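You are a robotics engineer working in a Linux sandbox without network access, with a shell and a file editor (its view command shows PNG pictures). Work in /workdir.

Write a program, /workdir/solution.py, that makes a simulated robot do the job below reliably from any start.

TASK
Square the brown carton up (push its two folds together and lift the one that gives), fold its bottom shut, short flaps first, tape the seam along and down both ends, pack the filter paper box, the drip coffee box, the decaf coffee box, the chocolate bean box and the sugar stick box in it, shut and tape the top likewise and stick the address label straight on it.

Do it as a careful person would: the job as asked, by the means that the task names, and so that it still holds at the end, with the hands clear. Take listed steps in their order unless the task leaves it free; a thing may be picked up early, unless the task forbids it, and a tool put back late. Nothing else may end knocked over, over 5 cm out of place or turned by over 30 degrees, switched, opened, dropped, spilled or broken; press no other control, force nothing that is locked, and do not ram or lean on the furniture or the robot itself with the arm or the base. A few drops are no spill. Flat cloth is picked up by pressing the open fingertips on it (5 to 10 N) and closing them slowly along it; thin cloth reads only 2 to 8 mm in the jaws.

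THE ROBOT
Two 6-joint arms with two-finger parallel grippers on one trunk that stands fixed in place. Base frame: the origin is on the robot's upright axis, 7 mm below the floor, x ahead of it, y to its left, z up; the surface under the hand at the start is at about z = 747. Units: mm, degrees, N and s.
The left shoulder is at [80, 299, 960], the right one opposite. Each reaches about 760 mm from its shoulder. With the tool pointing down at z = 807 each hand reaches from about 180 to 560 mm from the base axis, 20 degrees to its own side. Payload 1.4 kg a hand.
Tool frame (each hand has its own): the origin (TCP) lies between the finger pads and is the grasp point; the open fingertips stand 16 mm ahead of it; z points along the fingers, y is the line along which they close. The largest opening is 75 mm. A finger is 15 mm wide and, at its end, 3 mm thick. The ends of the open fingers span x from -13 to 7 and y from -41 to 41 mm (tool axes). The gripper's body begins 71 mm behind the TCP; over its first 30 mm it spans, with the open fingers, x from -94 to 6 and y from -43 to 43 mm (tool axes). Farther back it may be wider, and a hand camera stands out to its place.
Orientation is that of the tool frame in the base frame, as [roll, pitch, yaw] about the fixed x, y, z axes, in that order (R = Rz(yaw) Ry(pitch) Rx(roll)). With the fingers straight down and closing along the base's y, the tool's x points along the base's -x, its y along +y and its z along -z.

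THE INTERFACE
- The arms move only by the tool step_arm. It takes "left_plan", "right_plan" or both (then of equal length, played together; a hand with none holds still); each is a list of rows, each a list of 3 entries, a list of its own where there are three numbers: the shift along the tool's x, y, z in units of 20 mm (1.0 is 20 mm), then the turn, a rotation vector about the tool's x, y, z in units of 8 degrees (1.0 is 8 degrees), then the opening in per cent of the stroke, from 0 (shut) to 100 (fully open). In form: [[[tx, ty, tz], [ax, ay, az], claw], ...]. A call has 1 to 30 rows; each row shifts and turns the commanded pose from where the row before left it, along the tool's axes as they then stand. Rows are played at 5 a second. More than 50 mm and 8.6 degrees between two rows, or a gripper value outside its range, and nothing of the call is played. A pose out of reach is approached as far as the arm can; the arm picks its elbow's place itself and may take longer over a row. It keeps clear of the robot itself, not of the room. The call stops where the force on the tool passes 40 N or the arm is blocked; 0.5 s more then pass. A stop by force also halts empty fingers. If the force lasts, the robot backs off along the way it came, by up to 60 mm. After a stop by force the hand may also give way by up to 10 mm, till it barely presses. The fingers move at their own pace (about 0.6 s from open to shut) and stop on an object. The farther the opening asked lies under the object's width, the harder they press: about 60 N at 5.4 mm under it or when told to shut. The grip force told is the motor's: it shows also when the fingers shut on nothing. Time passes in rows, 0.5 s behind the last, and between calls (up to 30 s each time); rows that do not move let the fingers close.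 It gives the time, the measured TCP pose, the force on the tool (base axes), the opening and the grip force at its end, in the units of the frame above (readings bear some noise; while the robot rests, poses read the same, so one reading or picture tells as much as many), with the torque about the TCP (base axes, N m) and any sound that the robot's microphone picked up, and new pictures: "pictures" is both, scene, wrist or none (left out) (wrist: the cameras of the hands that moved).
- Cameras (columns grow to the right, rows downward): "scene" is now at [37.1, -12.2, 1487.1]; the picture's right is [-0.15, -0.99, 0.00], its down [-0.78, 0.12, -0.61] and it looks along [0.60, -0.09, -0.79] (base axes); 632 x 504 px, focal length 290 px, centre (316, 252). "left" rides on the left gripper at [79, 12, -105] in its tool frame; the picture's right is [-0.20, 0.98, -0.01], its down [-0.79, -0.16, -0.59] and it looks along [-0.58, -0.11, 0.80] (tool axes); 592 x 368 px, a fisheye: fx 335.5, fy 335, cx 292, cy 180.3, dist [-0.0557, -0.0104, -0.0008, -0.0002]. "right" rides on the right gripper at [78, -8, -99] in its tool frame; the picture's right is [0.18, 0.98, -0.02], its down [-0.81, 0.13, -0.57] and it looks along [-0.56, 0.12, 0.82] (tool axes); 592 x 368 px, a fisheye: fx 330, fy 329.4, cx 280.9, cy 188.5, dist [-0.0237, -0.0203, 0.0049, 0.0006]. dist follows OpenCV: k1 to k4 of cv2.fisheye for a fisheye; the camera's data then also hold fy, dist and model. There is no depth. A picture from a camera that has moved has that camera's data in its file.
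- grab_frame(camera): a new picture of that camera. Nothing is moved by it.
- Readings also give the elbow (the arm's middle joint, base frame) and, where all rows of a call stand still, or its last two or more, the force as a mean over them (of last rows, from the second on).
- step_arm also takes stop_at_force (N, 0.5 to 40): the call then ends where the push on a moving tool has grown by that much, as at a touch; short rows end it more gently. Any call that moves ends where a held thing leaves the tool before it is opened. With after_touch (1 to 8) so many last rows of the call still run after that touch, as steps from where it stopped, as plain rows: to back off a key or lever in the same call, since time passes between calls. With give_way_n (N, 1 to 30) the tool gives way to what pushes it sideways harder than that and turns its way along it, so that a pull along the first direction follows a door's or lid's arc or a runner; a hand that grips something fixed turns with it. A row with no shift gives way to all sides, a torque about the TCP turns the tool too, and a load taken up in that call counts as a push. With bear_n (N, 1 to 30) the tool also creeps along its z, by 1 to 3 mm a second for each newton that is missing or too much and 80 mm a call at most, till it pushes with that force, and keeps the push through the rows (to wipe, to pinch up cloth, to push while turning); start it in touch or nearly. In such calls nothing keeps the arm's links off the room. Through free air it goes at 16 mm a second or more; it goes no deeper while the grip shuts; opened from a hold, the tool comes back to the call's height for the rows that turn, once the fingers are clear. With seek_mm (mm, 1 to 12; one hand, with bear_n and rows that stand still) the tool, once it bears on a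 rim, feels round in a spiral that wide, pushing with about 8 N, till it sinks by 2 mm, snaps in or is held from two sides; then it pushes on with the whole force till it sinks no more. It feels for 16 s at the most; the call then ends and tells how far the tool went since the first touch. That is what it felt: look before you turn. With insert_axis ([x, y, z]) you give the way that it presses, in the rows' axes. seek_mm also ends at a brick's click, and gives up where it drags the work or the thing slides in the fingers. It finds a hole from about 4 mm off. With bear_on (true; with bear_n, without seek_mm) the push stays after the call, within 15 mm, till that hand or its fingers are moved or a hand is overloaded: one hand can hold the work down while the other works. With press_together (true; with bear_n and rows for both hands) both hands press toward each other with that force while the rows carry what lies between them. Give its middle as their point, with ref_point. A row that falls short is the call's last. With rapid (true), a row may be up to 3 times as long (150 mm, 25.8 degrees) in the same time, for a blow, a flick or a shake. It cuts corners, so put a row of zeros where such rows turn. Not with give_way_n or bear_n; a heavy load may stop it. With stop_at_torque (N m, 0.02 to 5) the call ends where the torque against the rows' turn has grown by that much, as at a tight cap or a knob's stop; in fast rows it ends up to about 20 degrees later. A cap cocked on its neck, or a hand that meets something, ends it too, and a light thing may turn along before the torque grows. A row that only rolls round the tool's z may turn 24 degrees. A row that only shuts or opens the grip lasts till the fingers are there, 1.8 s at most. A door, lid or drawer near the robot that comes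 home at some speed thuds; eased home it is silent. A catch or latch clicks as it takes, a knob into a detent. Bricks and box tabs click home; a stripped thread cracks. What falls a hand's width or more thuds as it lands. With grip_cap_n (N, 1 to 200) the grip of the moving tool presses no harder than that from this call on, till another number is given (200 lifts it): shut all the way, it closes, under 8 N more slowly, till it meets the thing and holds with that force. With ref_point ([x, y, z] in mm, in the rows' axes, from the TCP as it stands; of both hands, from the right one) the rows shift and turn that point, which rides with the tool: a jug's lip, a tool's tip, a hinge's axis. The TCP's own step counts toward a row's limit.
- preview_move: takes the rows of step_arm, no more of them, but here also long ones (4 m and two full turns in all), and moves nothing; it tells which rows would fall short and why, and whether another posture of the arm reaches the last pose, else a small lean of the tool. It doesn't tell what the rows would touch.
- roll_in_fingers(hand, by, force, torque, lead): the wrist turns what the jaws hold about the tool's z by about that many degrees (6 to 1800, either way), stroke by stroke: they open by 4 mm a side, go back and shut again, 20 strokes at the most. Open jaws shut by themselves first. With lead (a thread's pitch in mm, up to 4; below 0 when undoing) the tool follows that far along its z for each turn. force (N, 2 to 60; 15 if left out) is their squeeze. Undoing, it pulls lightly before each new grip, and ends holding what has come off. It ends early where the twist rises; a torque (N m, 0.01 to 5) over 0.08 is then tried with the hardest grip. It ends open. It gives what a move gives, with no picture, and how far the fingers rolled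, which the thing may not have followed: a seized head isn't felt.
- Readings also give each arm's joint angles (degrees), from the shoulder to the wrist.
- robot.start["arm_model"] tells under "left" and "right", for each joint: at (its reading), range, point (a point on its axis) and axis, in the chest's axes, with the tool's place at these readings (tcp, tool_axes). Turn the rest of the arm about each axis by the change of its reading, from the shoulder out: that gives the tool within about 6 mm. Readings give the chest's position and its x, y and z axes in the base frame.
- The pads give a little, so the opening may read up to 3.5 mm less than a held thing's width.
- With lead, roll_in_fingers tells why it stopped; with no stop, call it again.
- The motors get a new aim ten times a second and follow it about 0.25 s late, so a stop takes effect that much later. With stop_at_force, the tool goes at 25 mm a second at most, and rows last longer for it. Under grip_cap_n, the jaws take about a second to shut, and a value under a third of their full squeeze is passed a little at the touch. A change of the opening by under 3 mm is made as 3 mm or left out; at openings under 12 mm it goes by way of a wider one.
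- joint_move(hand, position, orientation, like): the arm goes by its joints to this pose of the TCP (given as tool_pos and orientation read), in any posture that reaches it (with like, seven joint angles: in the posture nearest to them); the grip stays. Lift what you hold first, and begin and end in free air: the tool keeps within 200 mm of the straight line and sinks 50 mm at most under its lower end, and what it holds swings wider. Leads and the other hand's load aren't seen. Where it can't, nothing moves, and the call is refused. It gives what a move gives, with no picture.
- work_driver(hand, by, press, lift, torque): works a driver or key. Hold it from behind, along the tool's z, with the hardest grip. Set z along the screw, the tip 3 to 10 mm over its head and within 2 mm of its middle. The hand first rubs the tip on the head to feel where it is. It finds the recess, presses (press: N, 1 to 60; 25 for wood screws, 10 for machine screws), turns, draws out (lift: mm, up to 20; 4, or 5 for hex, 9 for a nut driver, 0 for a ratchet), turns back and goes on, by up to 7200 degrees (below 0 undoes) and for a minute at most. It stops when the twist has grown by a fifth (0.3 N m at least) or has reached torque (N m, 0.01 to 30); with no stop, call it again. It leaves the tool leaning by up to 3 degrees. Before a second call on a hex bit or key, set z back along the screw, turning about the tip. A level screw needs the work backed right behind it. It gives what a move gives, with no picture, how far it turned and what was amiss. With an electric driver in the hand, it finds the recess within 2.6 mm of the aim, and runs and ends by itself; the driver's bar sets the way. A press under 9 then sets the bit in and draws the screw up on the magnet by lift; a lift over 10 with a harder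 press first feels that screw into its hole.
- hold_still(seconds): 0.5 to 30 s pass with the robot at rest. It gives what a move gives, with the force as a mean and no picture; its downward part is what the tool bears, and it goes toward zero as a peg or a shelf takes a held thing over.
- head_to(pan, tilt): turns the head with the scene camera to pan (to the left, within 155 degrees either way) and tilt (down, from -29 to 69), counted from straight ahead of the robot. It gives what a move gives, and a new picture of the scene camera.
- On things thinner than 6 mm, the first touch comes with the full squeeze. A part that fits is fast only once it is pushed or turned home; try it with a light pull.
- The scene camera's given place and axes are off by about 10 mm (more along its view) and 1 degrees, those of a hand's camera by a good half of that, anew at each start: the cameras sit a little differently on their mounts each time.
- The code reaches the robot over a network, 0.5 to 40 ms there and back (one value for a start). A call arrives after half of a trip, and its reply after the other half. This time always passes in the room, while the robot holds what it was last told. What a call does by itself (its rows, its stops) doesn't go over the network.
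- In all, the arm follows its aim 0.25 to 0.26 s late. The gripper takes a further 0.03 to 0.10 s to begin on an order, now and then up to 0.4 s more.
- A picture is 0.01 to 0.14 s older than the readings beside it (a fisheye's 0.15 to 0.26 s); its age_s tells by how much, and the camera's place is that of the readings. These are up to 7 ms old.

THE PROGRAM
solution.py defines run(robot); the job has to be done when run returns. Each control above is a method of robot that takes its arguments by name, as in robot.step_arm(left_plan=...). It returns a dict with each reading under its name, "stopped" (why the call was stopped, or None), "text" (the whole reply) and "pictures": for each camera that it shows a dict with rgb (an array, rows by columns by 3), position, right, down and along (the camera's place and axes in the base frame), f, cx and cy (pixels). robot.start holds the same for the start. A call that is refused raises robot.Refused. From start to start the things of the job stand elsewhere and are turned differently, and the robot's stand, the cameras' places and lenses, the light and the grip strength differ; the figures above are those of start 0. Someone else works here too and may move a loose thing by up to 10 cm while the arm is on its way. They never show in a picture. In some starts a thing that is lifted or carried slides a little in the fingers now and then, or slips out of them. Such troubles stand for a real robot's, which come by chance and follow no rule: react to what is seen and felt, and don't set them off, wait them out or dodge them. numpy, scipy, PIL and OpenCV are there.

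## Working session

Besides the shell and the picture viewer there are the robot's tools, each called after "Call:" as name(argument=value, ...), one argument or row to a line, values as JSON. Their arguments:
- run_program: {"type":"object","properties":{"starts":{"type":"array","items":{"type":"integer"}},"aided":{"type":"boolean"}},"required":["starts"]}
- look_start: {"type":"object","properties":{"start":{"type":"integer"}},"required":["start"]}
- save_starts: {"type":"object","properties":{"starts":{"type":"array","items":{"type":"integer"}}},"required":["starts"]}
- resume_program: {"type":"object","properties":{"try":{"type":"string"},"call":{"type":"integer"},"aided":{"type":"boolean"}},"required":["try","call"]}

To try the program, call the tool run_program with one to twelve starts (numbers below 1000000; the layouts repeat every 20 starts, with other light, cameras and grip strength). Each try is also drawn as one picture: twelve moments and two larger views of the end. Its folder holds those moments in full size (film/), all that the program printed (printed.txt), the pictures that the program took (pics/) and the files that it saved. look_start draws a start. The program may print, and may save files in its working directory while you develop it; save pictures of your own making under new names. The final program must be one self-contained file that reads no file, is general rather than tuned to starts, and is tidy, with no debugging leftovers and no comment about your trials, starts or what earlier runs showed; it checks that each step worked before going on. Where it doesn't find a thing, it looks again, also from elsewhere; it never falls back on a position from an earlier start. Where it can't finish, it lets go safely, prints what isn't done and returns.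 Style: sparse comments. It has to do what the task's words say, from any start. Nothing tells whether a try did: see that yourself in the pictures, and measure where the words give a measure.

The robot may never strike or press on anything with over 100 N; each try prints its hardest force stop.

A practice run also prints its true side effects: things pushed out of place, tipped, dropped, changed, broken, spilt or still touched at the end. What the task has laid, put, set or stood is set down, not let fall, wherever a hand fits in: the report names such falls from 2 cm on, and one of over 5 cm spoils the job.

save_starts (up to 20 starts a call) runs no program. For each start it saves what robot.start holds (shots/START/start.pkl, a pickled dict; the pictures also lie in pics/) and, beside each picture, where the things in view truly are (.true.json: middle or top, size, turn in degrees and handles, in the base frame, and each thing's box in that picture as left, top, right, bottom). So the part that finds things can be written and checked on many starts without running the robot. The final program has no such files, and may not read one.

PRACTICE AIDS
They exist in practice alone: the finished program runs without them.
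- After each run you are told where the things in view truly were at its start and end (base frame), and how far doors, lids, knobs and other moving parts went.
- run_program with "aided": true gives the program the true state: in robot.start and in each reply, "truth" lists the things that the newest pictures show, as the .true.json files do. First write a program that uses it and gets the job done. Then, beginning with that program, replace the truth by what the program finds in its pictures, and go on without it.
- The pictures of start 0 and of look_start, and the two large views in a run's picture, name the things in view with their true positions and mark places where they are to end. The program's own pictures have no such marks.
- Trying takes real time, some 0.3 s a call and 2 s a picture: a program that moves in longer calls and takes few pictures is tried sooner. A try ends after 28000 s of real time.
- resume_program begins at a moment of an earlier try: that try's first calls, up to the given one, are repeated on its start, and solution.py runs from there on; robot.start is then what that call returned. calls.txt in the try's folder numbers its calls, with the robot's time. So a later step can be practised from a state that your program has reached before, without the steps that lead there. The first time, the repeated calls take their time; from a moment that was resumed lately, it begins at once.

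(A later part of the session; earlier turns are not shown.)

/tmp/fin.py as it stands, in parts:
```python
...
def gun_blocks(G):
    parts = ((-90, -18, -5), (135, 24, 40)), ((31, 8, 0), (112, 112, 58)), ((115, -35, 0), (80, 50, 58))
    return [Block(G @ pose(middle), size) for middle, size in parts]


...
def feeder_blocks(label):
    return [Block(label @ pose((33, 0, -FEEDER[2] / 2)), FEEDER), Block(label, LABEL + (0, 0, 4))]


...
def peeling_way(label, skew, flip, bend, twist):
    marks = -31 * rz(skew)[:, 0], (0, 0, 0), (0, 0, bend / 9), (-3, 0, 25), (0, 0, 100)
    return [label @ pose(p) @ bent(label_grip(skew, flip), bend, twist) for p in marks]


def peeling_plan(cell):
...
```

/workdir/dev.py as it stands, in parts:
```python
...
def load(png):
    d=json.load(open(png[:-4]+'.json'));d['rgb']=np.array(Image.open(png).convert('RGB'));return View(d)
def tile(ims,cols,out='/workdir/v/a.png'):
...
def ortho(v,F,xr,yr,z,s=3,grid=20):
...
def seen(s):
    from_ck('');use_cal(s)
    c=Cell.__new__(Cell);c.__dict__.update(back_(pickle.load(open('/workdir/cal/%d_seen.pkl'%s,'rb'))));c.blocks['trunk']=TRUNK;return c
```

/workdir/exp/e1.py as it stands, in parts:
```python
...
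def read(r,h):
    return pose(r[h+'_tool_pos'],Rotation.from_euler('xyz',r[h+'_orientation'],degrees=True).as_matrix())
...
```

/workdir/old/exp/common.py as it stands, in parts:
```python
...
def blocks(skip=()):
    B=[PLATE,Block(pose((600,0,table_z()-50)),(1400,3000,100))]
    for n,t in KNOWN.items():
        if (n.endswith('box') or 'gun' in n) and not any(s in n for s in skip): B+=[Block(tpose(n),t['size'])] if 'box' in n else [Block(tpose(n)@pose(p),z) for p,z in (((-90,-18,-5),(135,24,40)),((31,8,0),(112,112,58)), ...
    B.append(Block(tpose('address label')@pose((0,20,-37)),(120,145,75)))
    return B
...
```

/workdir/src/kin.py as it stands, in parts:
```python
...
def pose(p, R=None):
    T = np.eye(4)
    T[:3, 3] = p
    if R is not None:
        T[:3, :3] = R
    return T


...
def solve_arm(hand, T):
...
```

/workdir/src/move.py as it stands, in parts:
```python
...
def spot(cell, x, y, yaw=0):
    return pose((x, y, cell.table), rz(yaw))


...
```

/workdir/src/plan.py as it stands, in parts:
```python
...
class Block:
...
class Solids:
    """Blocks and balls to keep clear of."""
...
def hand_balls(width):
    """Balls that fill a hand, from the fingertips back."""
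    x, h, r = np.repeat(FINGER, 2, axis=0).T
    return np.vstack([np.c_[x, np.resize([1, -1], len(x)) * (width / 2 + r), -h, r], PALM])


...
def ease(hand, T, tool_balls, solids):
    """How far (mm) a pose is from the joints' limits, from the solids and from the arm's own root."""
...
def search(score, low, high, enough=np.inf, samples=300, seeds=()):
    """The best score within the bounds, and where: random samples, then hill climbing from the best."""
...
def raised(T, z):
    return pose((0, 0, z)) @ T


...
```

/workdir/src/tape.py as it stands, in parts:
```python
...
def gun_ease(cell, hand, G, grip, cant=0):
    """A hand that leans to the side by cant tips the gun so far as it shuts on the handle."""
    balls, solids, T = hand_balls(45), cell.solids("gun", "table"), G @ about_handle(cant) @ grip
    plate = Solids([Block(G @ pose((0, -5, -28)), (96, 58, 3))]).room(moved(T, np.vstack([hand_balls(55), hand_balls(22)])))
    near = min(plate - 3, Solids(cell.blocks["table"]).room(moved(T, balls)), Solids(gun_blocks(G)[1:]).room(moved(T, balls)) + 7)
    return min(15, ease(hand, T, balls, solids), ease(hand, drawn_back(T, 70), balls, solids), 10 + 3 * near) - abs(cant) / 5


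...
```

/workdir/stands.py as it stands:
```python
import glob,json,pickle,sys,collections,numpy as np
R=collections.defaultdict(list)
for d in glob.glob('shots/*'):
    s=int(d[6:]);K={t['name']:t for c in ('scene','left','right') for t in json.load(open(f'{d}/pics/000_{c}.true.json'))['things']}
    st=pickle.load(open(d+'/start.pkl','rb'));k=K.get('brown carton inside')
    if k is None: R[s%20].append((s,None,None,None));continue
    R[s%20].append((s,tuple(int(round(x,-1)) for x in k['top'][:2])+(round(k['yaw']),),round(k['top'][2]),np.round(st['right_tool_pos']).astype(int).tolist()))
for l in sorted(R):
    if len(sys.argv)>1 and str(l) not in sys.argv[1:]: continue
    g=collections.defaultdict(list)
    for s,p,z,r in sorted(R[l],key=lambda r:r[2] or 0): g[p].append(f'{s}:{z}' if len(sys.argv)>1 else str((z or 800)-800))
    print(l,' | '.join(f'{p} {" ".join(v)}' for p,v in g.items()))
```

```bash
cd /workdir && cat src/see.py
```

```text
# Hue, saturation and lightness ranges, in log chromaticity about the camera's white.
COLOURS = {"table": (95, 160, 0.14, 9, 0), "carton": (-82, -30, 0.12, 0.58, 0), "red": (-33, 24, 0.45, 9, 0),
           "handle": (-47, 24, 0.45, 9, 0), "roll": (-75, -30, 0.45, 9, 0), "grey": (-180, 180, 0, 0.25, 0),
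           "label": (-180, 180, 0, 0.22, 1.45), "sheet": (-180, 180, 0, 0.2, 1.1),
           "filter paper box": (-180, 180, 0, 0.2, 1.15), "drip coffee box": (-72, -34, 0.55, 9, 0),
           "decaf coffee box": (163, 200, 0.33, 9, 0), "chocolate bean box": (0, 60, 0.2, 0.8, 0),
           "sugar stick box": (-105, -72, 0.45, 9, 0)}


def chroma(view):
    smooth = cv2.GaussianBlur(view.rgb.astype(np.float32), (0, 0), 0.7)
    logs = np.log(smooth + 8)
    return logs[..., 0] - logs[..., 1] + 1j * (logs[..., 2] - logs[..., 1]), smooth.mean(2)


def middling(tints):
    return np.median(tints.real) + 1j * np.median(tints.imag)


def white_balance(views):
    """A camera's tint on white things; the table's lightness and tint; the saturation of any broad green surface."""
    tint, light = (np.array(a) for a in zip(*map(chroma, views)))
    pale = (np.abs(tint - (0.06 - 0.12j)) < 0.22) & (light < 225)
    white = middling(tint[pale & (light > np.percentile(light[pale], 96))])
    table = ((tint - white) * np.exp(-2.3j)).real > 0.15
    green = (np.abs(np.angle(white - tint, deg=True) - 5) < 25) & (np.abs(np.abs(tint - white) - 0.32) < 0.17)
    return white, np.median(light[table]), middling(tint[table]) - white, abs(middling(tint[green]) - white) if green.mean() > 0.01 else 0


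def coloured(view, name):
    if not hasattr(view, "tint"):
        tint, light = chroma(view)
        view.tint, view.light = (tint - view.white[0]) * (light < 236), light / view.white[1]
        view.tint.imag = np.maximum(view.tint.imag, -1.1)
    first, last, weakest, strongest, darkest = COLOURS[name]
    hue, strength = np.angle(view.tint, deg=True), np.abs(view.tint)
    if name == "decaf coffee box":
        weakest = max(weakest, view.white[3] + 0.12)
    return ((hue - first) % 360 <= last - first) & (strength >= weakest) & (strength < strongest) & (view.light > darkest)


def bare(view):
    return coloured(view, "table") & (np.abs(view.tint / view.white[2] - 1) < 0.45)


def grown(mask, by):
    return cv2.dilate(mask.astype(np.uint8), np.ones((2 * by + 1,) * 2, np.uint8)) > 0


def blobs(mask, least):
    """The mask's patches, largest first, each as its outline."""
    outlines = cv2.findContours(mask.astype(np.uint8), cv2.RETR_EXTERNAL, cv2.CHAIN_APPROX_NONE)[0]
    return [c[:, 0] for c in sorted(outlines, key=cv2.contourArea, reverse=True) if cv2.contourArea(c) >= least]


def filled(view, outlines):
    return cv2.drawContours(np.zeros(view.rgb.shape[:2], np.uint8), list(outlines), -1, 1, -1) > 0


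def ahead(view, block):
    return (block.T[:3, 3] - view.T[:3, 3]) @ view.T[:3, 2] > 30


def hidden(cell, view, point=None, skip=()):
    """The pixels that the robot covers, and known things that are nearer than the point."""
    eye = view.T[:3, 3]
    mask = view.cover([PLATE.corners()] * (view.camera == "scene"), 2).astype(np.uint8)
    for hand, (q, width) in view.hands.items():
        balls = arm_balls(hand, q, hand_balls(width), whole=True)
        for *centre, radius in balls[:32] if hand == view.camera else balls:
            if (centre - eye) @ view.T[:3, 2] > radius:
                at = view.project(centre + (radius + 5) * np.vstack([view.T[:3, :3].T, np.zeros(3)]))
                cv2.circle(mask, tuple(at[3].astype(int).tolist()), int(np.linalg.norm(at - at[3], axis=1).max() * 1.1) + 1, 1, -1)
    if point is not None:
        nearer = [b for b in cell.solids("table", "trunk", *skip).blocks if b.T[2, 3] + b.size.max() / 2 > point[2]
                  and np.linalg.norm(b.T[:3, 3] - eye) < np.linalg.norm(point - eye) and ahead(view, b)]
        mask |= view.cover([b.balls(60)[:, :3] for b in nearer])
    return mask > 0


def match(layers, start, span, samples=60):
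    """Fit outlines to pictures. Each layer is a view, its pixels' weights, the convex parts shape(v) to lay over them,
    and perhaps parts that screen these. Gives the v that covers the most weight, how well the first layer is filled, and that weight."""
    start, span = np.array(start, float), np.array(span, float)
    windows = []
    for view, weights, *shapes in layers:
        seen = view.project(np.vstack([p for step in np.vstack([np.diag(span), -np.diag(span)]) for p in shapes[0](start + step)]))
        low, high = (np.clip(p, 0, weights.shape[::-1]).astype(int) for p in (seen.min(0) - 8, seen.max(0) + 8))
        if (high - low).min() > 3:
            zoom = 360 / (high - low).max()
            field = cv2.resize(weights[low[1]:high[1], low[0]:high[0]].astype(np.float32), None, fx=zoom, fy=zoom)
            windows.append((view, shapes, low, zoom, field, cv2.GaussianBlur(field, (0, 0), max(2, 0.9 * zoom))))
        elif not windows:
            return start, 0.0, 0.0

    def drawn(v, view, shapes, low, zoom, field, _):
        canvas = np.zeros(field.shape, np.uint8)
        for ink, parts in zip((1, 0), (shape(v) for shape in shapes)):
            if parts:
                points = 8 * ((view.project(np.vstack(parts)) - low + 0.5) * zoom - 0.5)
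                for part in np.split(np.clip(points, -1e5, 1e5).astype(np.int32), np.cumsum([len(p) for p in parts])[:-1]):
                    cv2.fillConvexPoly(canvas, cv2.convexHull(part), ink, shift=3)
        return canvas

    def score(v):
        doubt, canvases = 0.002 * np.sum(((v - start) / span) ** 2), [drawn(v, *w) for w in windows]
        return sum((cv2.mean(w[5], c)[0] - doubt) * cv2.countNonZero(c) / w[3] ** 2 for w, c in zip(windows, canvases))

    v = search(score, start - span, start + span, samples=samples, seeds=[start])[1]
    for step in (1.0, -0.5):
        simplex = v + step * np.vstack([np.zeros(len(v)), np.diag(np.minimum(span, 3))])
        v = minimize(lambda u: -score(u), v, method="Nelder-Mead", options={"initial_simplex": simplex, "xatol": 0.1, "fatol": 9}).x
    covered = windows[0][4][drawn(v, *windows[0]) > 0]
    return v, covered.sum() / (np.maximum(np.abs(covered), 0.2).sum() + 1), score(v)


def weighed(mask, covered):
    return np.where(mask, 1.0, np.where(covered, 0.0, -1.0))


def on_table(cell, view, outline, height=0.0):
    return view.on_plane(outline, (0, 0, cell.table + height))


def footprint(points):
    """Middle, turn of the longer side, and sides of the smallest rectangle round the points."""
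    (x, y), (a, b), turn = cv2.minAreaRect(points[:, :2].astype(np.float32))
    return vec(x, y, wrap(turn + 90 * (b > a), 180)), max(a, b), min(a, b)


def patches(cell, view, mask, height, sizes, beyond=60):
    """The mask's patches over the table whose longer side lies within the sizes, with their footprints."""
    for outline in blobs(mask, 12):
        if view.rays(outline)[:, 2].max() < -0.1:
            middle, length, _ = footprint(on_table(cell, view, outline, height))
            if sizes[0] < length < sizes[1] and cell.inland(middle) > -beyond:
                yield outline, middle


def find_table(cell, view, points):
    over = points[(np.abs(points[:, :2] - (430, 50)) < (280, 380)).all(1) & (np.abs(points[:, 2] - 755) < 50), 2]
    cell.table = max(over, key=lambda z: np.sum(np.abs(over - z) < 2)) - 13
    cell.blocks["table"] = [Block(pose((600, 0, cell.table - 50)), (1400, 3000, 100))]
    outlines = blobs(opened(bare(view) & ~hidden(cell, view), 3), 1500)
    if not outlines:
        raise Trouble("the table is not in sight")
    cell.edges = ConvexHull(on_table(cell, view, np.vstack(outlines))[:, :2]).equations


def find_sheet(cell, view):
    """The instruction sheet that stands on the table, to keep clear of it."""
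    paper = opened(filled(view, blobs(coloured(view, "sheet") & ~hidden(cell, view), 1500)), 15)
    for outline in blobs(paper, 1500):
        lower = outline[outline[:, 1] > outline[:, 1].max() - 70]
        hull = cv2.approxPolyDP(cv2.convexHull(on_table(cell, view, lower)[:, :2].astype(np.float32)), 20, True)[:, 0]
        sides = [(a, b) for a, b in zip(hull, np.roll(hull, 1, 0)) if abs(a[1] - b[1]) > 200 and cell.inland((a + b) / 2) > 0]
        if sides:
            a, b = min(sides, key=lambda ends: ends[0][0] + ends[1][0])
            turn = wrap(math.degrees(math.atan2(*(a - b)[::-1])) - 90, 180)
            v, quality, _ = match([(view, weighed(paper, False), lambda v: [sheet_block(spot(cell, *v)).corners()])],
                                  (*(a + b) / 2, turn), (40, 60, 12))
            note('sheet', v, round(quality, 2))
            if quality > 0.7:
                cell.blocks.setdefault("sheet", []).append(sheet_block(spot(cell, *v)))


def find_flat_in(cell, view):
    mask = opened(filled(view, blobs(opened(coloured(view, "carton"), 3) & (cell.inland(ground(cell, view)) > 0), 500)), 9)
    starts = [(*cell.flat[:2, 3], heading(cell.flat))] if cell.flat is not None else []
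    for _, (x, y, turn) in patches(cell, view, mask, 8, (250, 520)):
        starts.append((*((x, y) + 75 * rz(wrap(turn - 90, 180))[:2, 1]), wrap(turn - 90, 180)))
    for start in starts:
        weights = carton_weights(cell, view, vec(*start[:2], cell.table))
        v, quality, _ = match([(view, weights, lambda v: [flat_block(spot(cell, *v)).corners()])], start, (50, 50, 20))
        vnote('flat', v, round(quality, 2))
        if quality > 0.7 and abs(v[2]) < 65:
            cell.card_light = np.median(view.light[view.cover([flat_block(spot(cell, *v)).corners()]) & (weights > 0)])
            return spot(cell, *v)


def ground(cell, view):
    rays = view.rays(np.dstack(np.indices(view.rgb.shape[:2])[::-1]))
    return view.T[:3, 3] + rays * ((cell.table - view.T[2, 3]) / np.minimum(rays[..., 2:], -0.01))


def carton_weights(cell, view, middle):
    """Brown counts for less where the room beyond the table, the tape roll or the orange box may be brown too."""
    brown = opened(coloured(view, "carton") | coloured(view, "roll"), 2) > 0
    similar = [b.corners() for n in ("gun", "sheet", "drip coffee box") for b in cell.blocks.get(n, [])]
    doubtful = (cell.inland(ground(cell, view)) < 0) | view.cover(similar, 1)
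    covered = hidden(cell, view, middle, ["carton"]) | (coloured(view, "sheet") & ("label" in cell.holding.values()))
    weights = weighed(brown | filled(view, blobs(brown & ~doubtful, 500)), covered)
    return np.where((doubtful | hidden(cell, view)) & (weights > 0), 0.3, weights)


def find_gun_in(cell, view, expected=None):
    mask = coloured(view, "red")
    found = [middle[:2] for _, middle in patches(cell, view, opened(mask, 2), 48, (55, 190))]
    starts = [] if expected is None else [(*expected[:2, 3], heading(expected))]
    for hub, handle in itertools.permutations(found, 2):
        if 100 < np.linalg.norm(hub - handle) < 155:
            turn = math.degrees(math.atan2(*(hub - handle)[::-1])) - 12
            starts.append((*(hub - rz(turn)[:2, :2] @ (32, 11)), turn))
    layer = view, weighed(mask, hidden(cell, view)), lambda v: gun_parts(raised(spot(cell, *v), 29), view)[:2]
    for start in starts:
        v, quality, _ = match([layer], start, (15, 15, 10), 10)
        vnote('gun', v, round(quality, 2))
        if quality > 0.7:
            return raised(spot(cell, *v), 29)


def gun_layers(view, against, posed):
    """Its handle, its hub and all of it, each with the weight of the pixels that are not of that colour."""
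    red = coloured(view, "red")
    masks = (coloured(view, "handle"), slice(1)), (red, slice(1, 2)), (red | coloured(view, "roll"), slice(3))
    return [(view, np.where(mask, 1, against), lambda v, part=part: gun_parts(posed(v), view)[part], lambda v: gun_screen(posed(v), view))
            for mask, part in masks]


def find_fallen_gun_in(cell, view):
    """Tries each way of lying, turned all round about whatever may be the handle."""
    handle, fits = pose((-88, -18, 0)), [(0, None)]
    lookalikes = view.cover([b.corners() for name in ("carton", "drip coffee box") for b in cell.blocks.get(name, [])])
    own = (coloured(view, "red") | coloured(view, "roll")) & ~lookalikes

    def shown(G):
        return own[view.cover(gun_parts(G, view)) & ~view.cover(gun_screen(G, view))]

    def promise(G):
        return np.sum(shown(G) - 0.4) + 10 * min(cell.inland(G[:3, 3]) + 50, 0)

    def guesses():
        for outline, _ in patches(cell, view, opened(coloured(view, "red"), 2), 48, (30, 230), 250):
            for rest in GUN_RESTS:
                at = on_table(cell, view, outline, (rest @ handle)[2, 3]).mean(0)
                yield max((pose(at, rz(turn) @ rest[:3, :3]) @ inv(handle) for turn in range(0, 360, 12)), key=promise)

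    for G in guesses():
        def posed(v):
            pivot = pose((G @ handle)[:3, 3], rz(heading(G)))
            return pivot @ pose((*v[:2], 0), rz(v[2]) @ ry(v[3])) @ inv(pivot) @ G

        covered = hidden(cell, view, G[:3, 3], ["gun"]) | coloured(view, "carton")
        against = weighed(False, covered) * np.where(bare(view), 1, 0.6)
        v, quality, weight = match(gun_layers(view, against, posed)[::-1], np.zeros(4), (25, 25, 12, 3), 20)
        grip = coloured(view, "red")[view.cover(gun_parts(posed(v), view)[:1])]
        vnote('  fallen', posed(v), quality, weight, promise(posed(v)), *(part.sum() / (part.size + 1) for part in (grip, shown(posed(v)))))
        if quality > 0.35 and all(part.sum() > 0.3 * part.size for part in (grip, shown(posed(v)))):
            fits.append((weight + promise(posed(v)), posed(v)))
    return max(fits, key=lambda fit: fit[0])[1]


def find_handle_in(cell, view, G):
    """The gun's sideways place by its handle alone, for a hand too near to see the rest."""
    def posed(v):
        return pose(v[0] * rz(heading(G))[:, 1]) @ G

    own = coloured(view, "red") | (np.abs(np.angle(view.tint, deg=True)) < 24) & (np.abs(view.tint) > 0.25)
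    weights = np.select([own, bare(view), hidden(cell, view)], [1, -1, 0], -0.3)
    v, quality, _ = match([(view, weights, lambda v: gun_parts(posed(v), view)[:1], lambda v: gun_screen(posed(v), view))], [0], [30], 20)
    vnote('  handle', v.round(), round(quality, 2))
    return posed(v) if quality > 0.5 and abs(v[0]) < 35 else None


def find_label_in(cell, view):
    fits = []
    for outline, middle in patches(cell, view, opened(coloured(view, "label"), 2), FEEDER[2], (70, 135)):
        face = filled(view, [cv2.convexHull(outline)])
        dark = (view.light < 0.45 * np.median(view.light[face])) & ~bare(view)
        if np.mean(dark[grown(face, 7) & ~grown(face, 2)]) > 0.25:
            fits.append(match([(view, weighed(face, hidden(cell, view)),
                                lambda v: [Block(raised(spot(cell, *v), FEEDER[2]), LABEL).corners()])], (*middle[:2], wrap(middle[2], 90)), (15, 15, 20), 10))
    v, quality, _ = max(fits, key=lambda fit: fit[1], default=(None, 0, 0))
    vnote('label', v, round(quality, 2))
    return raised(spot(cell, *v), FEEDER[2]) if quality > 0.75 else None


def find_box_in(cell, view, name):
    """The box, and how much of it fits for certain."""
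    white, known = name == "filter paper box", cell.blocks.get(name, [])
    others = ["gun", "feeder", "sheet"] + [n for n in BOXES if white and n != name] + ["carton"] * (cell.carton is not None)
    taken = view.cover([b.corners() for n in others for b in cell.blocks.get(n, []) if ahead(view, b)], 1) & ~bare(view)
    mask = coloured(view, name) & ~taken & ~hidden(cell, view)
    mask = opened(cv2.morphologyEx(mask.astype(np.uint8), cv2.MORPH_CLOSE, np.ones((3, 3), np.uint8)), 3)
    fits = [(0, None, 0)]
    for outline, middle in patches(cell, view, mask, 25, (35, 190)):
        patch = filled(view, [cv2.convexHull(outline)])
        lit = np.percentile(view.light[patch], 80)
        if lit < (1.3 if white else 0.6):
            continue
        top = filled(view, [cv2.convexHull(np.argwhere(patch & (view.light > 0.75 * lit))[:, ::-1].astype(np.int32))])
        covered = taken | hidden(cell, view, vec(*middle[:2], cell.table + 20), [name]) & ~opened(bare(view), 3).astype(bool)
        for block in known:
            expected = view.cover([block.corners()])
            shown = expected & ~grown(covered, 1)
            if shown.sum() < 0.85 * expected.sum() and np.sum(shown & patch) > 0.72 * np.sum(shown | patch):
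                return block, 1.0
        for size in BOXES[name][WAYS_UP]:
            v, quality, weight = match([(view, weighed(top, covered), lambda v: [lying(cell, v, size).corners()[1::2]]),
                                        (view, 0.5 * weighed(patch, covered | (view.light < 0.55 * lit)),
                                         lambda v: [lying(cell, v, size).corners()])], middle, (25, 25, 90), 30)
            fitted = view.cover([lying(cell, v, size).corners()], 1)
            quality, unseen = quality * np.mean(fitted[patch]), np.mean(covered[fitted | patch])
            vnote('  ', size, round(quality, 2), round(weight / (top.sum() + 0.5 * patch.sum()), 2), round(unseen, 2))
            if quality > 0.4:
                doubt = (size[2] > BOXES[name][2]) * (0.05 + 0.4 * unseen) + 0.3 * (1 - quality)
                fits.append((weight / (top.sum() + 0.5 * patch.sum()) - doubt, lying(cell, v, size), quality - unseen / 2))
    return max(fits, key=lambda fit: fit[0])[1:]


def lying(cell, v, size):
    return Block(raised(spot(cell, *v), size[2] / 2), size)


def fit_carton(cell, view, guess, reach):
    """The carton near its guessed place, with the lean of its walls and of its open flaps."""
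    end = int(guess.turns > 1)
    loose = 0.01 + 25 * (guess.turns % 2) * (guess.flaps[end] < 45)

    def posed(v):
        carton = Carton(spot(cell, *v[:3]), guess.turns, guess.flaps, v[3])
        carton.flaps[end] = v[4:6]
        return carton

    def shrunk(v):
        carton = posed(v)
        return [p + v[6] / 100 * (carton.body[:3, 3] - p) for p in carton.parts()]

    start = (*guess.place[:2, 3], heading(guess.place), 0, *guess.flaps[end], 1)
    span = (reach, reach, 8 + reach / 4, 0.01 + 25 * (guess.flaps[0, 0] < 45), *loose, 3)
    weights = carton_weights(cell, view, guess.body[:3, 3] - 40 * UP)
    v, quality, _ = match([(view, weights, shrunk)], start, span, 2 * reach)
    outline = view.cover(posed(v).parts(), 2)
    spill = np.sum((weights == 1) & grown(outline, 12) & ~outline) / max(np.sum((weights != 0) & outline), 1)
    shading = np.mean((view.cover(posed(v).lid()) == (view.light > 0.75 * cell.card_light))[outline & (weights > 0)])
    vnote('  fit', guess.turns, v.round(), round(quality, 2), round(spill, 2), round(shading, 2))
    return quality - 2 * spill, shading, posed(np.r_[v[:4], np.where(guess.flaps[end] < 45, np.minimum(v[4:6], 30), guess.flaps[end])])


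def find_carton_in(cell, view, rolls=(0,)):
    """Its outline is much the same however it is rolled; the lit top tells these apart."""
    known, fits = cell.carton, []
    for n in rolls:
        for reach in (25, 130) * (0 <= known.turns + n <= 3):
            quality, shading, carton = fit_carton(cell, view, known.at(known.place, n), reach)
            if quality > 0.6:
                fits.append((quality + shading - 0.15 * abs(n), carton))
            if quality > 0.82:
                break
    return max(fits, key=lambda fit: fit[0], default=(0, None))[1]


def glances(cell):
    """Pictures to search in: as things stand, with the hands out of the way, then from elsewhere."""
    yield cell.look()
    cell.rest()
    for gaze in ((0, 56), (25, 48), (-25, 48)):
        yield cell.look(gaze=gaze)
    if cell.carton and not cell.holding["left"]:
        yield close_look(cell, None, apply(cell.carton.place, (WIDE / 2 + 50, LONG / 2 + 20, 20)))
    for hand in HANDS:
        if not cell.holding[hand]:
            for T in (chain(hand, vec(*q))[-1] for q in (SURVEY[4], SURVEY[-1])):
                if ease(hand, T, hand_balls(STROKE), cell.solids(beside=hand)) > 15:
                    cell.travel(hand, T, STROKE, dwell=2)
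                    yield cell.look(hand)
            cell.rest(hand)


def look_for(cell, name, finder, *args):
    for view in glances(cell):
        found = finder(cell, view, *args)
        if found is not None:
            return found
    raise Trouble("the %s is nowhere to be seen" % name)


def alike(expected, found, within=12):
    return found is not None and gap(expected, found)[0] < within and abs(wrap(heading(found) - heading(expected), 180)) < within


def confirm(cell, name, place, seen_there):
    """The arms may hinder a last look, so a place that a clear look has since borne out is not doubted again."""
    if not seen_there and not alike(place, cell.doubted, 4):
        cell.doubted = place
        raise Trouble("the %s is not where it was" % name)


def set_carton(cell, carton):
    cell.carton, cell.blocks["carton"] = carton, [carton.block]


def see_carton(cell, rolls=(0,)):
    set_carton(cell, look_for(cell, "carton", find_carton_in, rolls))
    return cell.carton


def confirm_carton(cell):
    if cell.carton is None:
        return confirm(cell, "carton", cell.flat, alike(cell.flat, find_flat_in(cell, cell.look())))
    found = find_carton_in(cell, cell.look())
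    confirm(cell, "carton", cell.carton.place, alike(cell.carton.place, found and found.place))


def box_weights(cell, view, name, box, margin):
    """For a box's whole outline, lit or in shadow, within the margin of its guessed place."""
    inside, around = (view.cover([Block(box.T, box.size + (m, m, 0)).corners()]) for m in (0, margin))
    sheet = view.cover([b.balls(60)[:, :3] for b in cell.blocks.get("sheet", []) if ahead(view, b)], 8)
    own, covered, unsure = coloured(view, name), hidden(cell, view), sheet & (name == "filter paper box")
    if name == "filter paper box":
        own = (np.abs(view.tint) < 0.22 + 0.1 * (view.light > 1.6)) & ((view.tint / view.white[2]).real < 0.15) & ~covered | own & inside
    parts = blobs(opened(own & (inside & ~unsure | around & ~sheet & (cell.inland(ground(cell, view)) > 20)), 3), inside.sum() / 40)
    body, glare = filled(view, parts and [cv2.convexHull(np.vstack(parts))]), inside & (view.light > 1.25)
    return np.select([opened(bare(view), 5) > 0, body, own & inside, covered, glare], [-1, 1, 0.2, 0, 0.05], -0.2)


def close_look(cell, name, point):
    """A picture from the nearer hand, with nothing between its camera and the point."""
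    hand, solids = HANDS[int(point[1] < 0)], cell.solids(name)
    bearing = math.degrees(math.atan2(*(point - foot(hand))[1::-1]))

    def eye(v):
        R = slant(bearing + v[0], v[1], bearing + v[0])
        return pose(point - v[2] * R @ unit(vec(-0.5, 0, 0.87)), R)

    def tool(v):
        return eye(v) @ pose(-cell.arms[hand].mount[:3, 3])

    def score(v):
        sight = solids.room(np.c_[np.linspace(point, eye(v)[:3, 3], 9)[2:], np.zeros(7)])
        return 3 * min(ease(hand, tool(v), hand_balls(STROKE), solids), 25) + min(sight, 45) - abs(v[1] + 10) / 3 - abs(v[2] - 280) / 10

    cell.travel(hand, tool(search(score, (-60, -25, 240), (60, 35, 340), 117, 60, [(0, -10, 280)])[1]), STROKE, dwell=2)
    view = cell.look(hand)
    cell.rest(hand)
    return view


def find_box_closely(cell, far, name, guess):
    views, fits = (close_look(cell, name, guess.T[:3, 3]), far), []
    weights = [share * box_weights(cell, view, name, guess, 120) for view, share in zip(views, (1, 4))]
    for size in BOXES[name][WAYS_UP]:
        v, quality, weight = match([(view, w, lambda v: [lying(cell, v, size).corners()]) for view, w in zip(views, weights)],
                                   (*guess.T[:2, 3], heading(guess.T)), (70, 70, 100), 200)
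        vnote('  ', size, v.round(), round(quality, 2), round(weight))
        fits.append((weight, lying(cell, v, size) if quality > 0.7 else None))
    return max(fits, key=lambda fit: fit[0])[1]


def confirm_box(cell, hand, name):
    """A last look from the hand, which also mends small errors in the box's turn and sideways place."""
    view, box = cell.look(hand), cell.blocks[name][0]
    v, quality, _ = match([(view, box_weights(cell, view, name, box, 50), lambda v: [lying(cell, v, box.size).corners()])],
                          (*box.T[:2, 3], heading(box.T)), (15, 15, 20), 20)
    error = inv(box.T) @ lying(cell, v, box.size).T
    note('  hover', error[:2, 3].round(), round(heading(error)), round(quality, 2))
    there = quality > 0.7 and np.all(np.abs((*error[:2, 3], heading(error))) < (27, 14, 22))
    confirm(cell, name, box.T, there)
    if there:
        box.T = box.T @ pose((0, error[1, 3], 0), error[:3, :3])
    return box.T


def see_flat(cell):
    cell.flat = look_for(cell, "flat carton", find_flat_in)
    cell.blocks["carton"] = [flat_block(cell.flat)]
    return cell.flat


def see_gun(cell):
    G = look_for(cell, "tape gun", find_fallen_gun_in if cell.gun_out else find_gun_in)
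    cell.blocks["gun"] = gun_blocks(G)
    return G


def see_held_gun(cell, hand):
    """The gun's pose in this hand, seen edge on by the head and face on by the other hand."""
    expected, pivot = cell.at(hand) @ inv(cell.gun_grip), pose(cell.gun_grip[:3, 3])

    def posed(v):
        return expected @ pivot @ nudge(v) @ inv(pivot)

    def layers(view):
        return gun_layers(view, weighed(False, hidden(cell, view) & coloured(view, "grey")), posed)

    v, quality, _ = match(layers(cell.look(other(hand))) + layers(cell.look()), np.zeros(6), (20, 8, 5, 2, 2, 15))
    note('  held', v.round(1), round(quality, 2))
    if quality < 0.4:
        raise Trouble("the tape gun is not seen in the %s hand" % hand)
    return posed(v)


def see_label(cell):
    cell.label = look_for(cell, "address label", find_label_in)
    cell.blocks["feeder"] = feeder_blocks(cell.label)
    return cell.label


def see_boxes(cell):
    missing = [n for n in BOXES if n not in cell.packed][::-1]
    cell.rest()
    for view in glances(cell):
        for name in missing[:]:
            block, surety = find_box_in(cell, view, name)
            if block and (surety < 0.8 or block.size[2] > BOXES[name][2] or alike(block.T, cell.doubted)):
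                note('  close', name[:5], round(surety, 2)); bnote(cell, name, block)
                block = find_box_closely(cell, view, name, block) or surety > 0.65 and block
                bnote(cell, name, block)
                if block and alike(block.T, cell.doubted):
                    cell.doubted = block.T
            if block:
                cell.blocks[name] = [block]
                missing.remove(name)
        if not missing:
            return
    if missing != [cell.lost_over_carton]:
        raise Trouble("the %s is nowhere to be seen" % missing[0])
    cell.packed += missing


def get_ready(cell):
    views = survey(cell)
    points = fit_calibration(cell, views)
    cell.white = {c: white_balance([v for v in views if v.camera == c]) for c in HANDS + ("scene",)}
    view = cell.look()
    find_table(cell, view, points)
    find_sheet(cell, view)


def find_things(cell):
    cell.gun_home = see_gun(cell)
    see_label(cell)
    see_flat(cell)
    see_boxes(cell)
```

```bash
cd /workdir && ls runs/092_start801/pics | head -14 | tr '\n' ' '; python3 - <<'EOF'
exec(open('dev.py').read())
import glob
F=sorted(glob.glob('runs/092_start801/pics/*_scene.png'))[:7]
V=[load(f) for f in F]
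for f,v in zip(F,V): print(f[-14:],v.T[:3,2])
a=V[3]
tile([ortho(a,np.eye(4),(-300,900),(-1000,500),747,0.42,100),a.rgb],2)
print(LIMITS,UPPER,FORE,WRIST,REACH,OFFSET,FORE_BEND)
EOF
python3 stands.py 1; cat src/label.py
```

```text
000_left.json 000_left.png 000_right.json 000_right.png 000_scene.json 000_scene.png 004_scene.json 004_scene.png 005_scene.json 005_scene.png 006_scene.json 006_scene.png 007_scene.json 007_scene.png /000_scene.png [ 0.44 -0.26 -0.86]
/004_scene.png [ 0.64  0.3  -0.71]
/005_scene.png [ 0.64  0.3  -0.71]
/006_scene.png [ 0.64 -0.3  -0.71]
/007_scene.png [ 0.64 -0.3  -0.71]
/008_scene.png [ 0.56 -0.   -0.83]
/009_scene.png [ 0.56 -0.   -0.83]
[[-148.  173.]
 [ -88.  118.]
 [   2.  175.]
 [ -88.   88.]
 [   2.  178.]
 [-118.  118.]] 264.0 252.2 74.0 166.3 44.0 13.76
1 (310, 100, -84) 541:810 481:810 121:810 441:812 181:813 41:813 141:813 561:814 21:814 381:815 401:818 361:818 1:818 | (290, -150, -129) 421:821 461:822 521:824 81:824 201:824 161:824 101:825 61:827 341:828 501:828


# On the near flap and along the seam, as the instruction sheet shows.
LABEL_SPOT = pose((-24, 0, 0), rz(-90))
PINCH, END_FOR_END = pose((0, 0, 9)), pose((0, 0, 0), rz(180))


def label_grip(skew=10, flip=-1):
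    """The hand on the label's near edge, one finger above it and one below."""
    R = rz(skew) @ axes((1, 0, 0), x=(0, math.copysign(1, flip), 0))
    return pose((10 - LABEL[0] / 2, -30 * math.sin(math.radians(skew)), 0), R) @ inv(PINCH)


def bent(grip, bend, twist=0):
    """The same hold, with the label's edge bent up as the hand slopes."""
    pinch = grip @ PINCH
    return pose(pinch[:3, 3], rotv((twist, bend, 0)) @ pinch[:3, :3]) @ inv(PINCH)


def peeling_way(label, skew, flip, bend, twist):
    marks = -31 * rz(skew)[:, 0], (0, 0, 0), (0, 0, bend / 9), (-3, 0, 25), (0, 0, 100)
    return [label @ pose(p) @ bent(label_grip(skew, flip), bend, twist) for p in marks]


def peeling_plan(cell):
    balls, solids = hand_balls(24)[8:], Solids(cell.solids("feeder").blocks + cell.blocks["feeder"][:1])

    def score(v):
        strain = np.abs(v - (0, 0, 15, 0)) @ (0.06, 0, 0.1, 0.15) + 3 * max(math.hypot(*v[2:]) - 40, 0)
        strain += max(10 - v[0] if v[1] > 0 else v[0] - 25, 0)
        return min(12, *(ease("right", T, balls, solids) for T in peeling_way(cell.label, *v))) - strain

    seeds = [(skew, flip, 15, -skew / 4) for skew in (-55, -25, 0, 30, 60) for flip in (-1, 1)]
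    return search(score, (-75, -1, 0, -25), (75, 1, 40, 25), 11.8, 200, seeds)[1]


def hold_label(cell, hand, grip):
    cell.label_grip = grip
    cell.hold(hand, "label", moved(inv(grip), np.array([[0, 0, 0, 62]])))


def peel_label(cell):
    see_label(cell)
    v = peeling_plan(cell)
    note('label plan', v)
    way = peeling_way(cell.label, *v)
    cell.travel("right", way[0], 24)
    cell.settle("right")
    cell.move({"right": way[1:3]}, speed=30)
    cell.settle("right")
    cell.grip("right", 0, grip_cap_n=40)
    cell.taken_at = way[2]
    hold_label(cell, "right", label_grip(*v[:2]))
    cell.move({"right": way[3:]}, speed=30)
    snap(cell, 'off')


def fit_label(cell, expected, pivot, span):
    """The label, shifted from where it is expected and turned about a point of it."""
    def posed(v):
        return expected @ pose(pivot + vec(*v[:2], 0), rz(v[2])) @ pose(-pivot)

    view = cell.look()
    weights = weighed(filled(view, blobs(coloured(view, "sheet"), 100)), hidden(cell, view))
    weights[view.cover([b.corners() for b in cell.blocks.get("sheet", [])], 1)] = 0
    v, quality, _ = match([(view, weights, lambda v: [Block(posed(v), LABEL).corners()])], np.zeros(3), span)
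    note('  held label', v, round(quality, 2))
    return posed(v) if quality > 0.6 else None


def show_label(cell, hand, place):
    """Holds the label up to the head, to see how it lies in the hand."""
    cell.travel(hand, place @ cell.label_grip, speed=120)
    cell.settle(hand)
    found = fit_label(cell, cell.at(hand) @ inv(cell.label_grip), (cell.label_grip @ PINCH)[:3, 3], (10, 10, 50))
    if found is None:
        cell.hold(hand)
        raise Trouble("the label is not seen in the %s hand" % hand)
    hold_label(cell, hand, inv(found) @ cell.at(hand))
    snap(cell, 'shown')
    return found


def facing_head(point):
    return pose(point, axes(unit(EYE - point), x=(1, 0, 0)))


def meeting_ease(cell, label):
    stage = {"right": Goal(label @ cell.label_grip), "left": Goal(label @ END_FOR_END @ label_grip())}
    room = [ease(h, stage[h].T @ pose((0, 0, z)), hand_balls(44), cell.solids()) for h in HANDS for z in (0, -45)]
    return min(room) if min(room) < 0 else min(25, cell.apart(stage), *room)


def label_meeting(cell):
    """Where the right hand can offer the label, either side up, so that the left one gets at its far edge."""
    over = 180 * (cell.label_grip[2, 1] > 0)

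    def place(v):
        return facing_head(v[:3] + cell.table * UP) @ pose((0, 0, 0), rotv((*v[3:5], 0)) @ rz(v[5]) @ rx(over))

    seeds = [(275, y, 365, 0, 17, turn) for y in (-80, -40, 0, 50) for turn in range(60, 140, 10)]
    return place(search(lambda v: meeting_ease(cell, place(v)) - max(math.hypot(*v[3:5]) - 15, 0) / 2,
                        (250, -120, 240, -30, -30, 30), (330, 100, 390, 30, 30, 160), 24, seeds=seeds)[1])


def pass_label(cell):
    """The right hand may have had to take it at a slant; the left one takes it square, as laying it straight needs."""
    for _ in range(3):
        label = show_label(cell, "right", label_meeting(cell))
        if meeting_ease(cell, label) > 8:
            break
    T = label @ END_FOR_END @ label_grip()
    cell.travel("left", T @ pose((0, 0, -45)), 44)
    cell.go("left", T, speed=40)
    cell.settle("left")
    snap(cell, 'offered')
    cell.grip("left", 0, grip_cap_n=40)
    cell.grip("right", 24)
    cell.hold("right")
    hold_label(cell, "left", label_grip())
    cell.taken_at = laying_way(cell, cell.carton.rim @ LABEL_SPOT)[2]
    cell.go("right", pose(-20 * label[:3, 0]) @ cell.aim("right") @ pose((0, 0, -35)), speed=30)
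    snap(cell, 'passed')
    cell.rest("right")


def laying_way(cell, target):
    """From above the lid down onto it, and the way off the label."""
    return [target @ pose(p) @ bent(cell.label_grip, 28) for p in ((18, 0, 68), (6, 0, 30), (0, 0, 5), (-35, 0, 12))]


def pinning_hand(cell, target, beside):
    """How the right hand stands to press on the label, clear of the left one."""
    balls, solids = hand_balls(0), cell.solids("carton")

    def score(v):
        stages = [{"right": Goal(tip(apply(target, (x, 0, z)), slant(*v)), push=-force * UP), "left": Goal(T)}
                  for T in beside for x, z, force in ((-15, 0, 9), (-15, 0, 0), (-15, 40, 0), (42, 40, 0))]
        room = [min(cell.apart(s, balls), ease("right", s["right"].T, balls, solids)) for s in stages]
        return min(20, *room) - v[1] / 10

    return slant(*search(score, (-30, 0, -180), (180, 45, 180), 19, 200)[1])


def lay_label(cell):
    show_label(cell, "left", facing_head(apply(cell.carton.rim, (-80, 0, 120))) @ pose((0, 0, 0), rz(-90) @ ry(15)))
    target = see_carton(cell).rim @ LABEL_SPOT
    way = laying_way(cell, target)
    pinning = pinning_hand(cell, target, way[2:])

    def pin(x, z=0, force=0):
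        return Goal(tip(apply(target, (x, 0, z)), pinning), 0, -force * UP)

    cell.go("left", way[0], speed=60, joints=True)
    cell.settle("left")
    snap(cell, 'over')
    cell.move({"left": way[1:3]}, speed=30)
    cell.settle("left", within=2)
    snap(cell, 'laid')
    cell.hold("left")
    cell.label_laid = True
    try:
        cell.travel("right", pin(30, 40).T, 0, grip_cap_n=200)
        cell.move({"right": [pin(x, *a) for x in (35, 12, -12) for a in ((12,), (0,), (0, 9), (0, 9), (0,), (12,))][:-2]}, speed=40, dwell=2)
        snap(cell, 'pinned')
    finally:
        cell.grip("left", 12, grip_cap_n=200)
        cell.go("left", way[3], speed=20)
    snap(cell, 'away')
    cell.move({"right": [pin(-12), pin(-12, 12), pin(30, 40)]}, speed=40)
    cell.rest()


def label_on_lid(cell):
    found = fit_label(cell, see_carton(cell).rim @ LABEL_SPOT, np.zeros(3), (25, 25, 25))
    if found is None:
        raise Trouble("the label is not seen on the carton")
    return found


def rub_label(cell):
    label = label_on_lid(cell)

    def dab(x, z=0, force=0):
        return Goal(label @ tip((x, 0, z), slant(80, 12, 0)), 44, -force * UP)

    cell.travel("left", dab(0, 20).T, 44)
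    cell.move({"left": [dab(x, *a) for x in (0, 20, 39, -20, -39) for a in ((12,), (0,), (0, 9), (0, 9), (0,), (12,))]}, speed=50)
    cell.rest()
    snap(cell, 'done')


def stick_label(cell):
    if not cell.label_laid:
        if not any(cell.holding.values()):
            to_bench(cell, FOLDING, lambda: np.all(np.less(gap(cell.carton.place, spot(cell, *FOLDING)), (45, 14))))
            peel_label(cell)
        if cell.holding["right"]:
            pass_label(cell)
        lay_label(cell)
    rub_label(cell)
    if abs(heading(inv(label_on_lid(cell)) @ cell.carton.rim @ LABEL_SPOT)) > 8:
        raise Trouble("the label does not lie straight on the carton")
```

View /workdir/v/a.png

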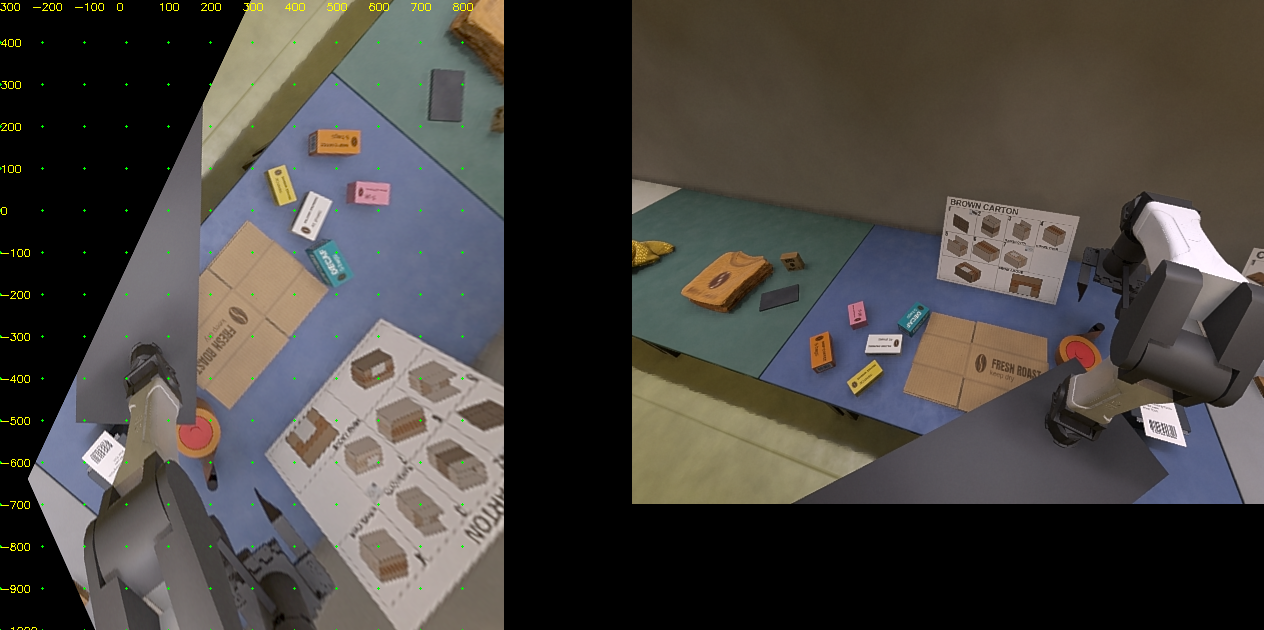

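```bash
cd /workdir && sed -n 40,80p dev.py; cat > /tmp/t.py <<'EOF'
exec(open('dev.py').read())
c=seen(1);c.table=747
c.blocks={'trunk':TRUNK,'table':[Block(pose((600, 0, c.table - 50)), (3000, 3000, 100))]}
c.edges=np.array([[-.755,.656,.755*175+.656*35],[.656,.755,-(.656*490+.755*328)]])
G=raised(spot(c,140,-469,-41),29);c.blocks['gun']=gun_blocks(G)
c.label=raised(spot(c,-9,-533,-39),75);c.blocks['feeder']=feeder_blocks(c.label)
for d in (0,20,45,80,120):
  for t in (0,25,-25):
    H=G@pose((d,0,0),rz(t));print(d,t,[round(gun_ease(c,'right',H,GUN_GRIPS['right'],a)) for a in (0,-10,10,-20,20)],solve_arm('right',H@GUN_GRIPS['right'])[0].round())
def grip(v): return pose((v[0], -18, 0), ry(v[1]) @ rz(180 * (v[2] > 0)) @ DOWN)
print(search(lambda v:gun_ease(c,'right',G,grip(v),v[3]),(-110,-65,-1,-32),(-40,65,1,32),14,600))
v=peeling_plan(c);print(v)
balls, solids = hand_balls(24)[8:], Solids(c.solids("feeder").blocks + c.blocks["feeder"][:1])
print([round(ease('right',T,balls,solids)) for T in peeling_way(c.label,*v)],solve_arm('right',peeling_way(c.label,*v)[1]))
del c.blocks['gun'];v=peeling_plan(c);print(v);solids=Solids(c.solids("feeder").blocks + c.blocks["feeder"][:1])
print([round(ease('right',T,balls,solids)) for T in peeling_way(c.label,*v)],solve_arm('right',peeling_way(c.label,*v)[1]))
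EOF
python3 /tmp/t.py
```

```text
    return im
def use_cal(s):
    d=pickle.load(open(f'/workdir/cal/{s}.pkl','rb'))
    for h in HANDS: ZERO[h],_,FOOTING[h]=d[h]
    return d
def layout(s,boxes=True):
    K=json.load(open(f'/workdir/cal/{s}_truth.json'))
    if isinstance(K,list): K={t['name']:t for t in K}
    K={**true_things(s),**K}
    tp=lambda n:pose(K[n]['centre'],rz(K[n]['yaw']))
    c=Cell.__new__(Cell);c.table=min(t['foot_top_z'][0] for n,t in K.items() if n.endswith('box'))
    c.blocks={'trunk':TRUNK,'table':[Block(pose((600,0,c.table-50)),(1400,3000,100))]}
    for n,t in K.items():
        if n.endswith('box') and boxes: c.blocks[n]=[Block(tp(n),t['size'])]
    c.gun_home=tp('red tape gun');c.blocks['gun']=gun_blocks(c.gun_home)
    c.blocks['feeder']=[Block(tp('address label')@pose((0,20,-37)),(120,145,75))]
    k=K['brown carton inside'];c.flat=pose((*k['top'][:2],c.table),rz(k['yaw']+90))@pose((44.5,0,0))
    if boxes: c.blocks['carton']=[Block(c.flat@pose((0,-75,6)),(253,372,12))]
    c.K=K;return c
def from_ck(name):
    """name like 063_start0/ck_s3 ; gives the cell (and .view if it is a picture)"""
    os.environ['DRY']=os.environ['KEEP']='1';d=os.getcwd();os.chdir('/tmp/dry_start0')
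    if 'back_' not in globals(): exec(open('/workdir/exp/common.py').read().replace("LOG=open('log.txt','w')","LOG=sys.stdout"),globals())
    os.chdir(d)
    if not name: return
    class F(FakeRobot):
        r={}
        def put(s,*a):pass
    c,x=resumed(F(0),(name if name[0]=='/' else '/workdir/runs/'+name)+'.pkl')
    if 'view' in x: c.view=x['view'];c.view.rgb=cv2.imdecode(x['png'],1);c.view.white=c.white[c.view.camera]
    return c
def why(c,h,T,balls,skip=()):
    q,m=solve_arm(h,T);B=arm_balls(h,q,balls);W=arm_balls(h,q,balls,True)
    g={n:Solids(bl).gaps(B) for n,bl in c.blocks.items() if n not in skip}
    n=min(g,key=lambda n:g[n].min());i=g[n].argmin()
    print(q.round(),round(m),n,round(g[n].min()),i,(B[i]-(0,0,c.table,0)).round(),T[:3,2].round(2),'self',round(Solids([],W[-6:]).room(W[:len(balls)])))
IMS=[]
def spy(size=260,only=None):
    """draw every match() into IMS"""
    global match
    M=match
0 0 [-40, -44, -44, -50, -38] [-78.  -7. 163.  12.  82. -36.]
0 25 [-6, -23, -9, -36, -21] [-80.  -1. 157.  17.  77. -64.]
0 -25 [-52, -58, -50, -65, -50] [-72. -12. 167.  10.  89.  -6.]
20 0 [-40, -44, -38, -50, -36] [-74.  -3. 160.  10.  83. -32.]
20 25 [3, -9, -10, -26, -21] [-77.   3. 154.  16.  78. -60.]
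20 -25 [-54, -55, -50, -51, -50] [-68.  -7. 163.   8.  90.  -2.]
45 0 [-38, -41, -32, -50, -23] [-70.   2. 155.  10.  84. -28.]
45 25 [3, 6, -10, -9, -12] [-73.   7. 150.  16.  78. -56.]
45 -25 [-40, -44, -44, -50, -50] [-64.  -1. 159.   8.  91.   1.]
80 0 [-18, -32, -9, -36, -4] [-66.   8. 149.  10.  85. -24.]
80 25 [15, 6, 13, -2, 6] [-68.  12. 143.  16.  79. -51.]
80 -25 [-40, -44, -44, -45, -44] [-61.   6. 152.   8.  92.   5.]
120 0 [8, -5, 13, -19, 11] [-62.  14. 140.  12.  85. -20.]
120 25 [15, 6, 13, -2, 8] [-65.  18. 134.  18.  80. -48.]
120 -25 [-38, -32, -35, -21, -31] [-58.  13. 143.  10.  93.   8.]
(np.float64(-4.277301936163116), array([-40. ,  10.1,  -0.8,  21.3]))
[13.7  0.2 38.5 10.8]
[-16, -16, -11, 9, 3] (array([-142.1,   44.1,  105.2,   69.2,   46.8,  -27.3]), np.float64(5.670941763088649))
[13.7  0.2 38.5 10.8]
[-16, -16, -11, 9, 3] (array([-142.1,   44.1,  105.2,   69.2,   46.8,  -27.3]), np.float64(5.670941763088649))
```

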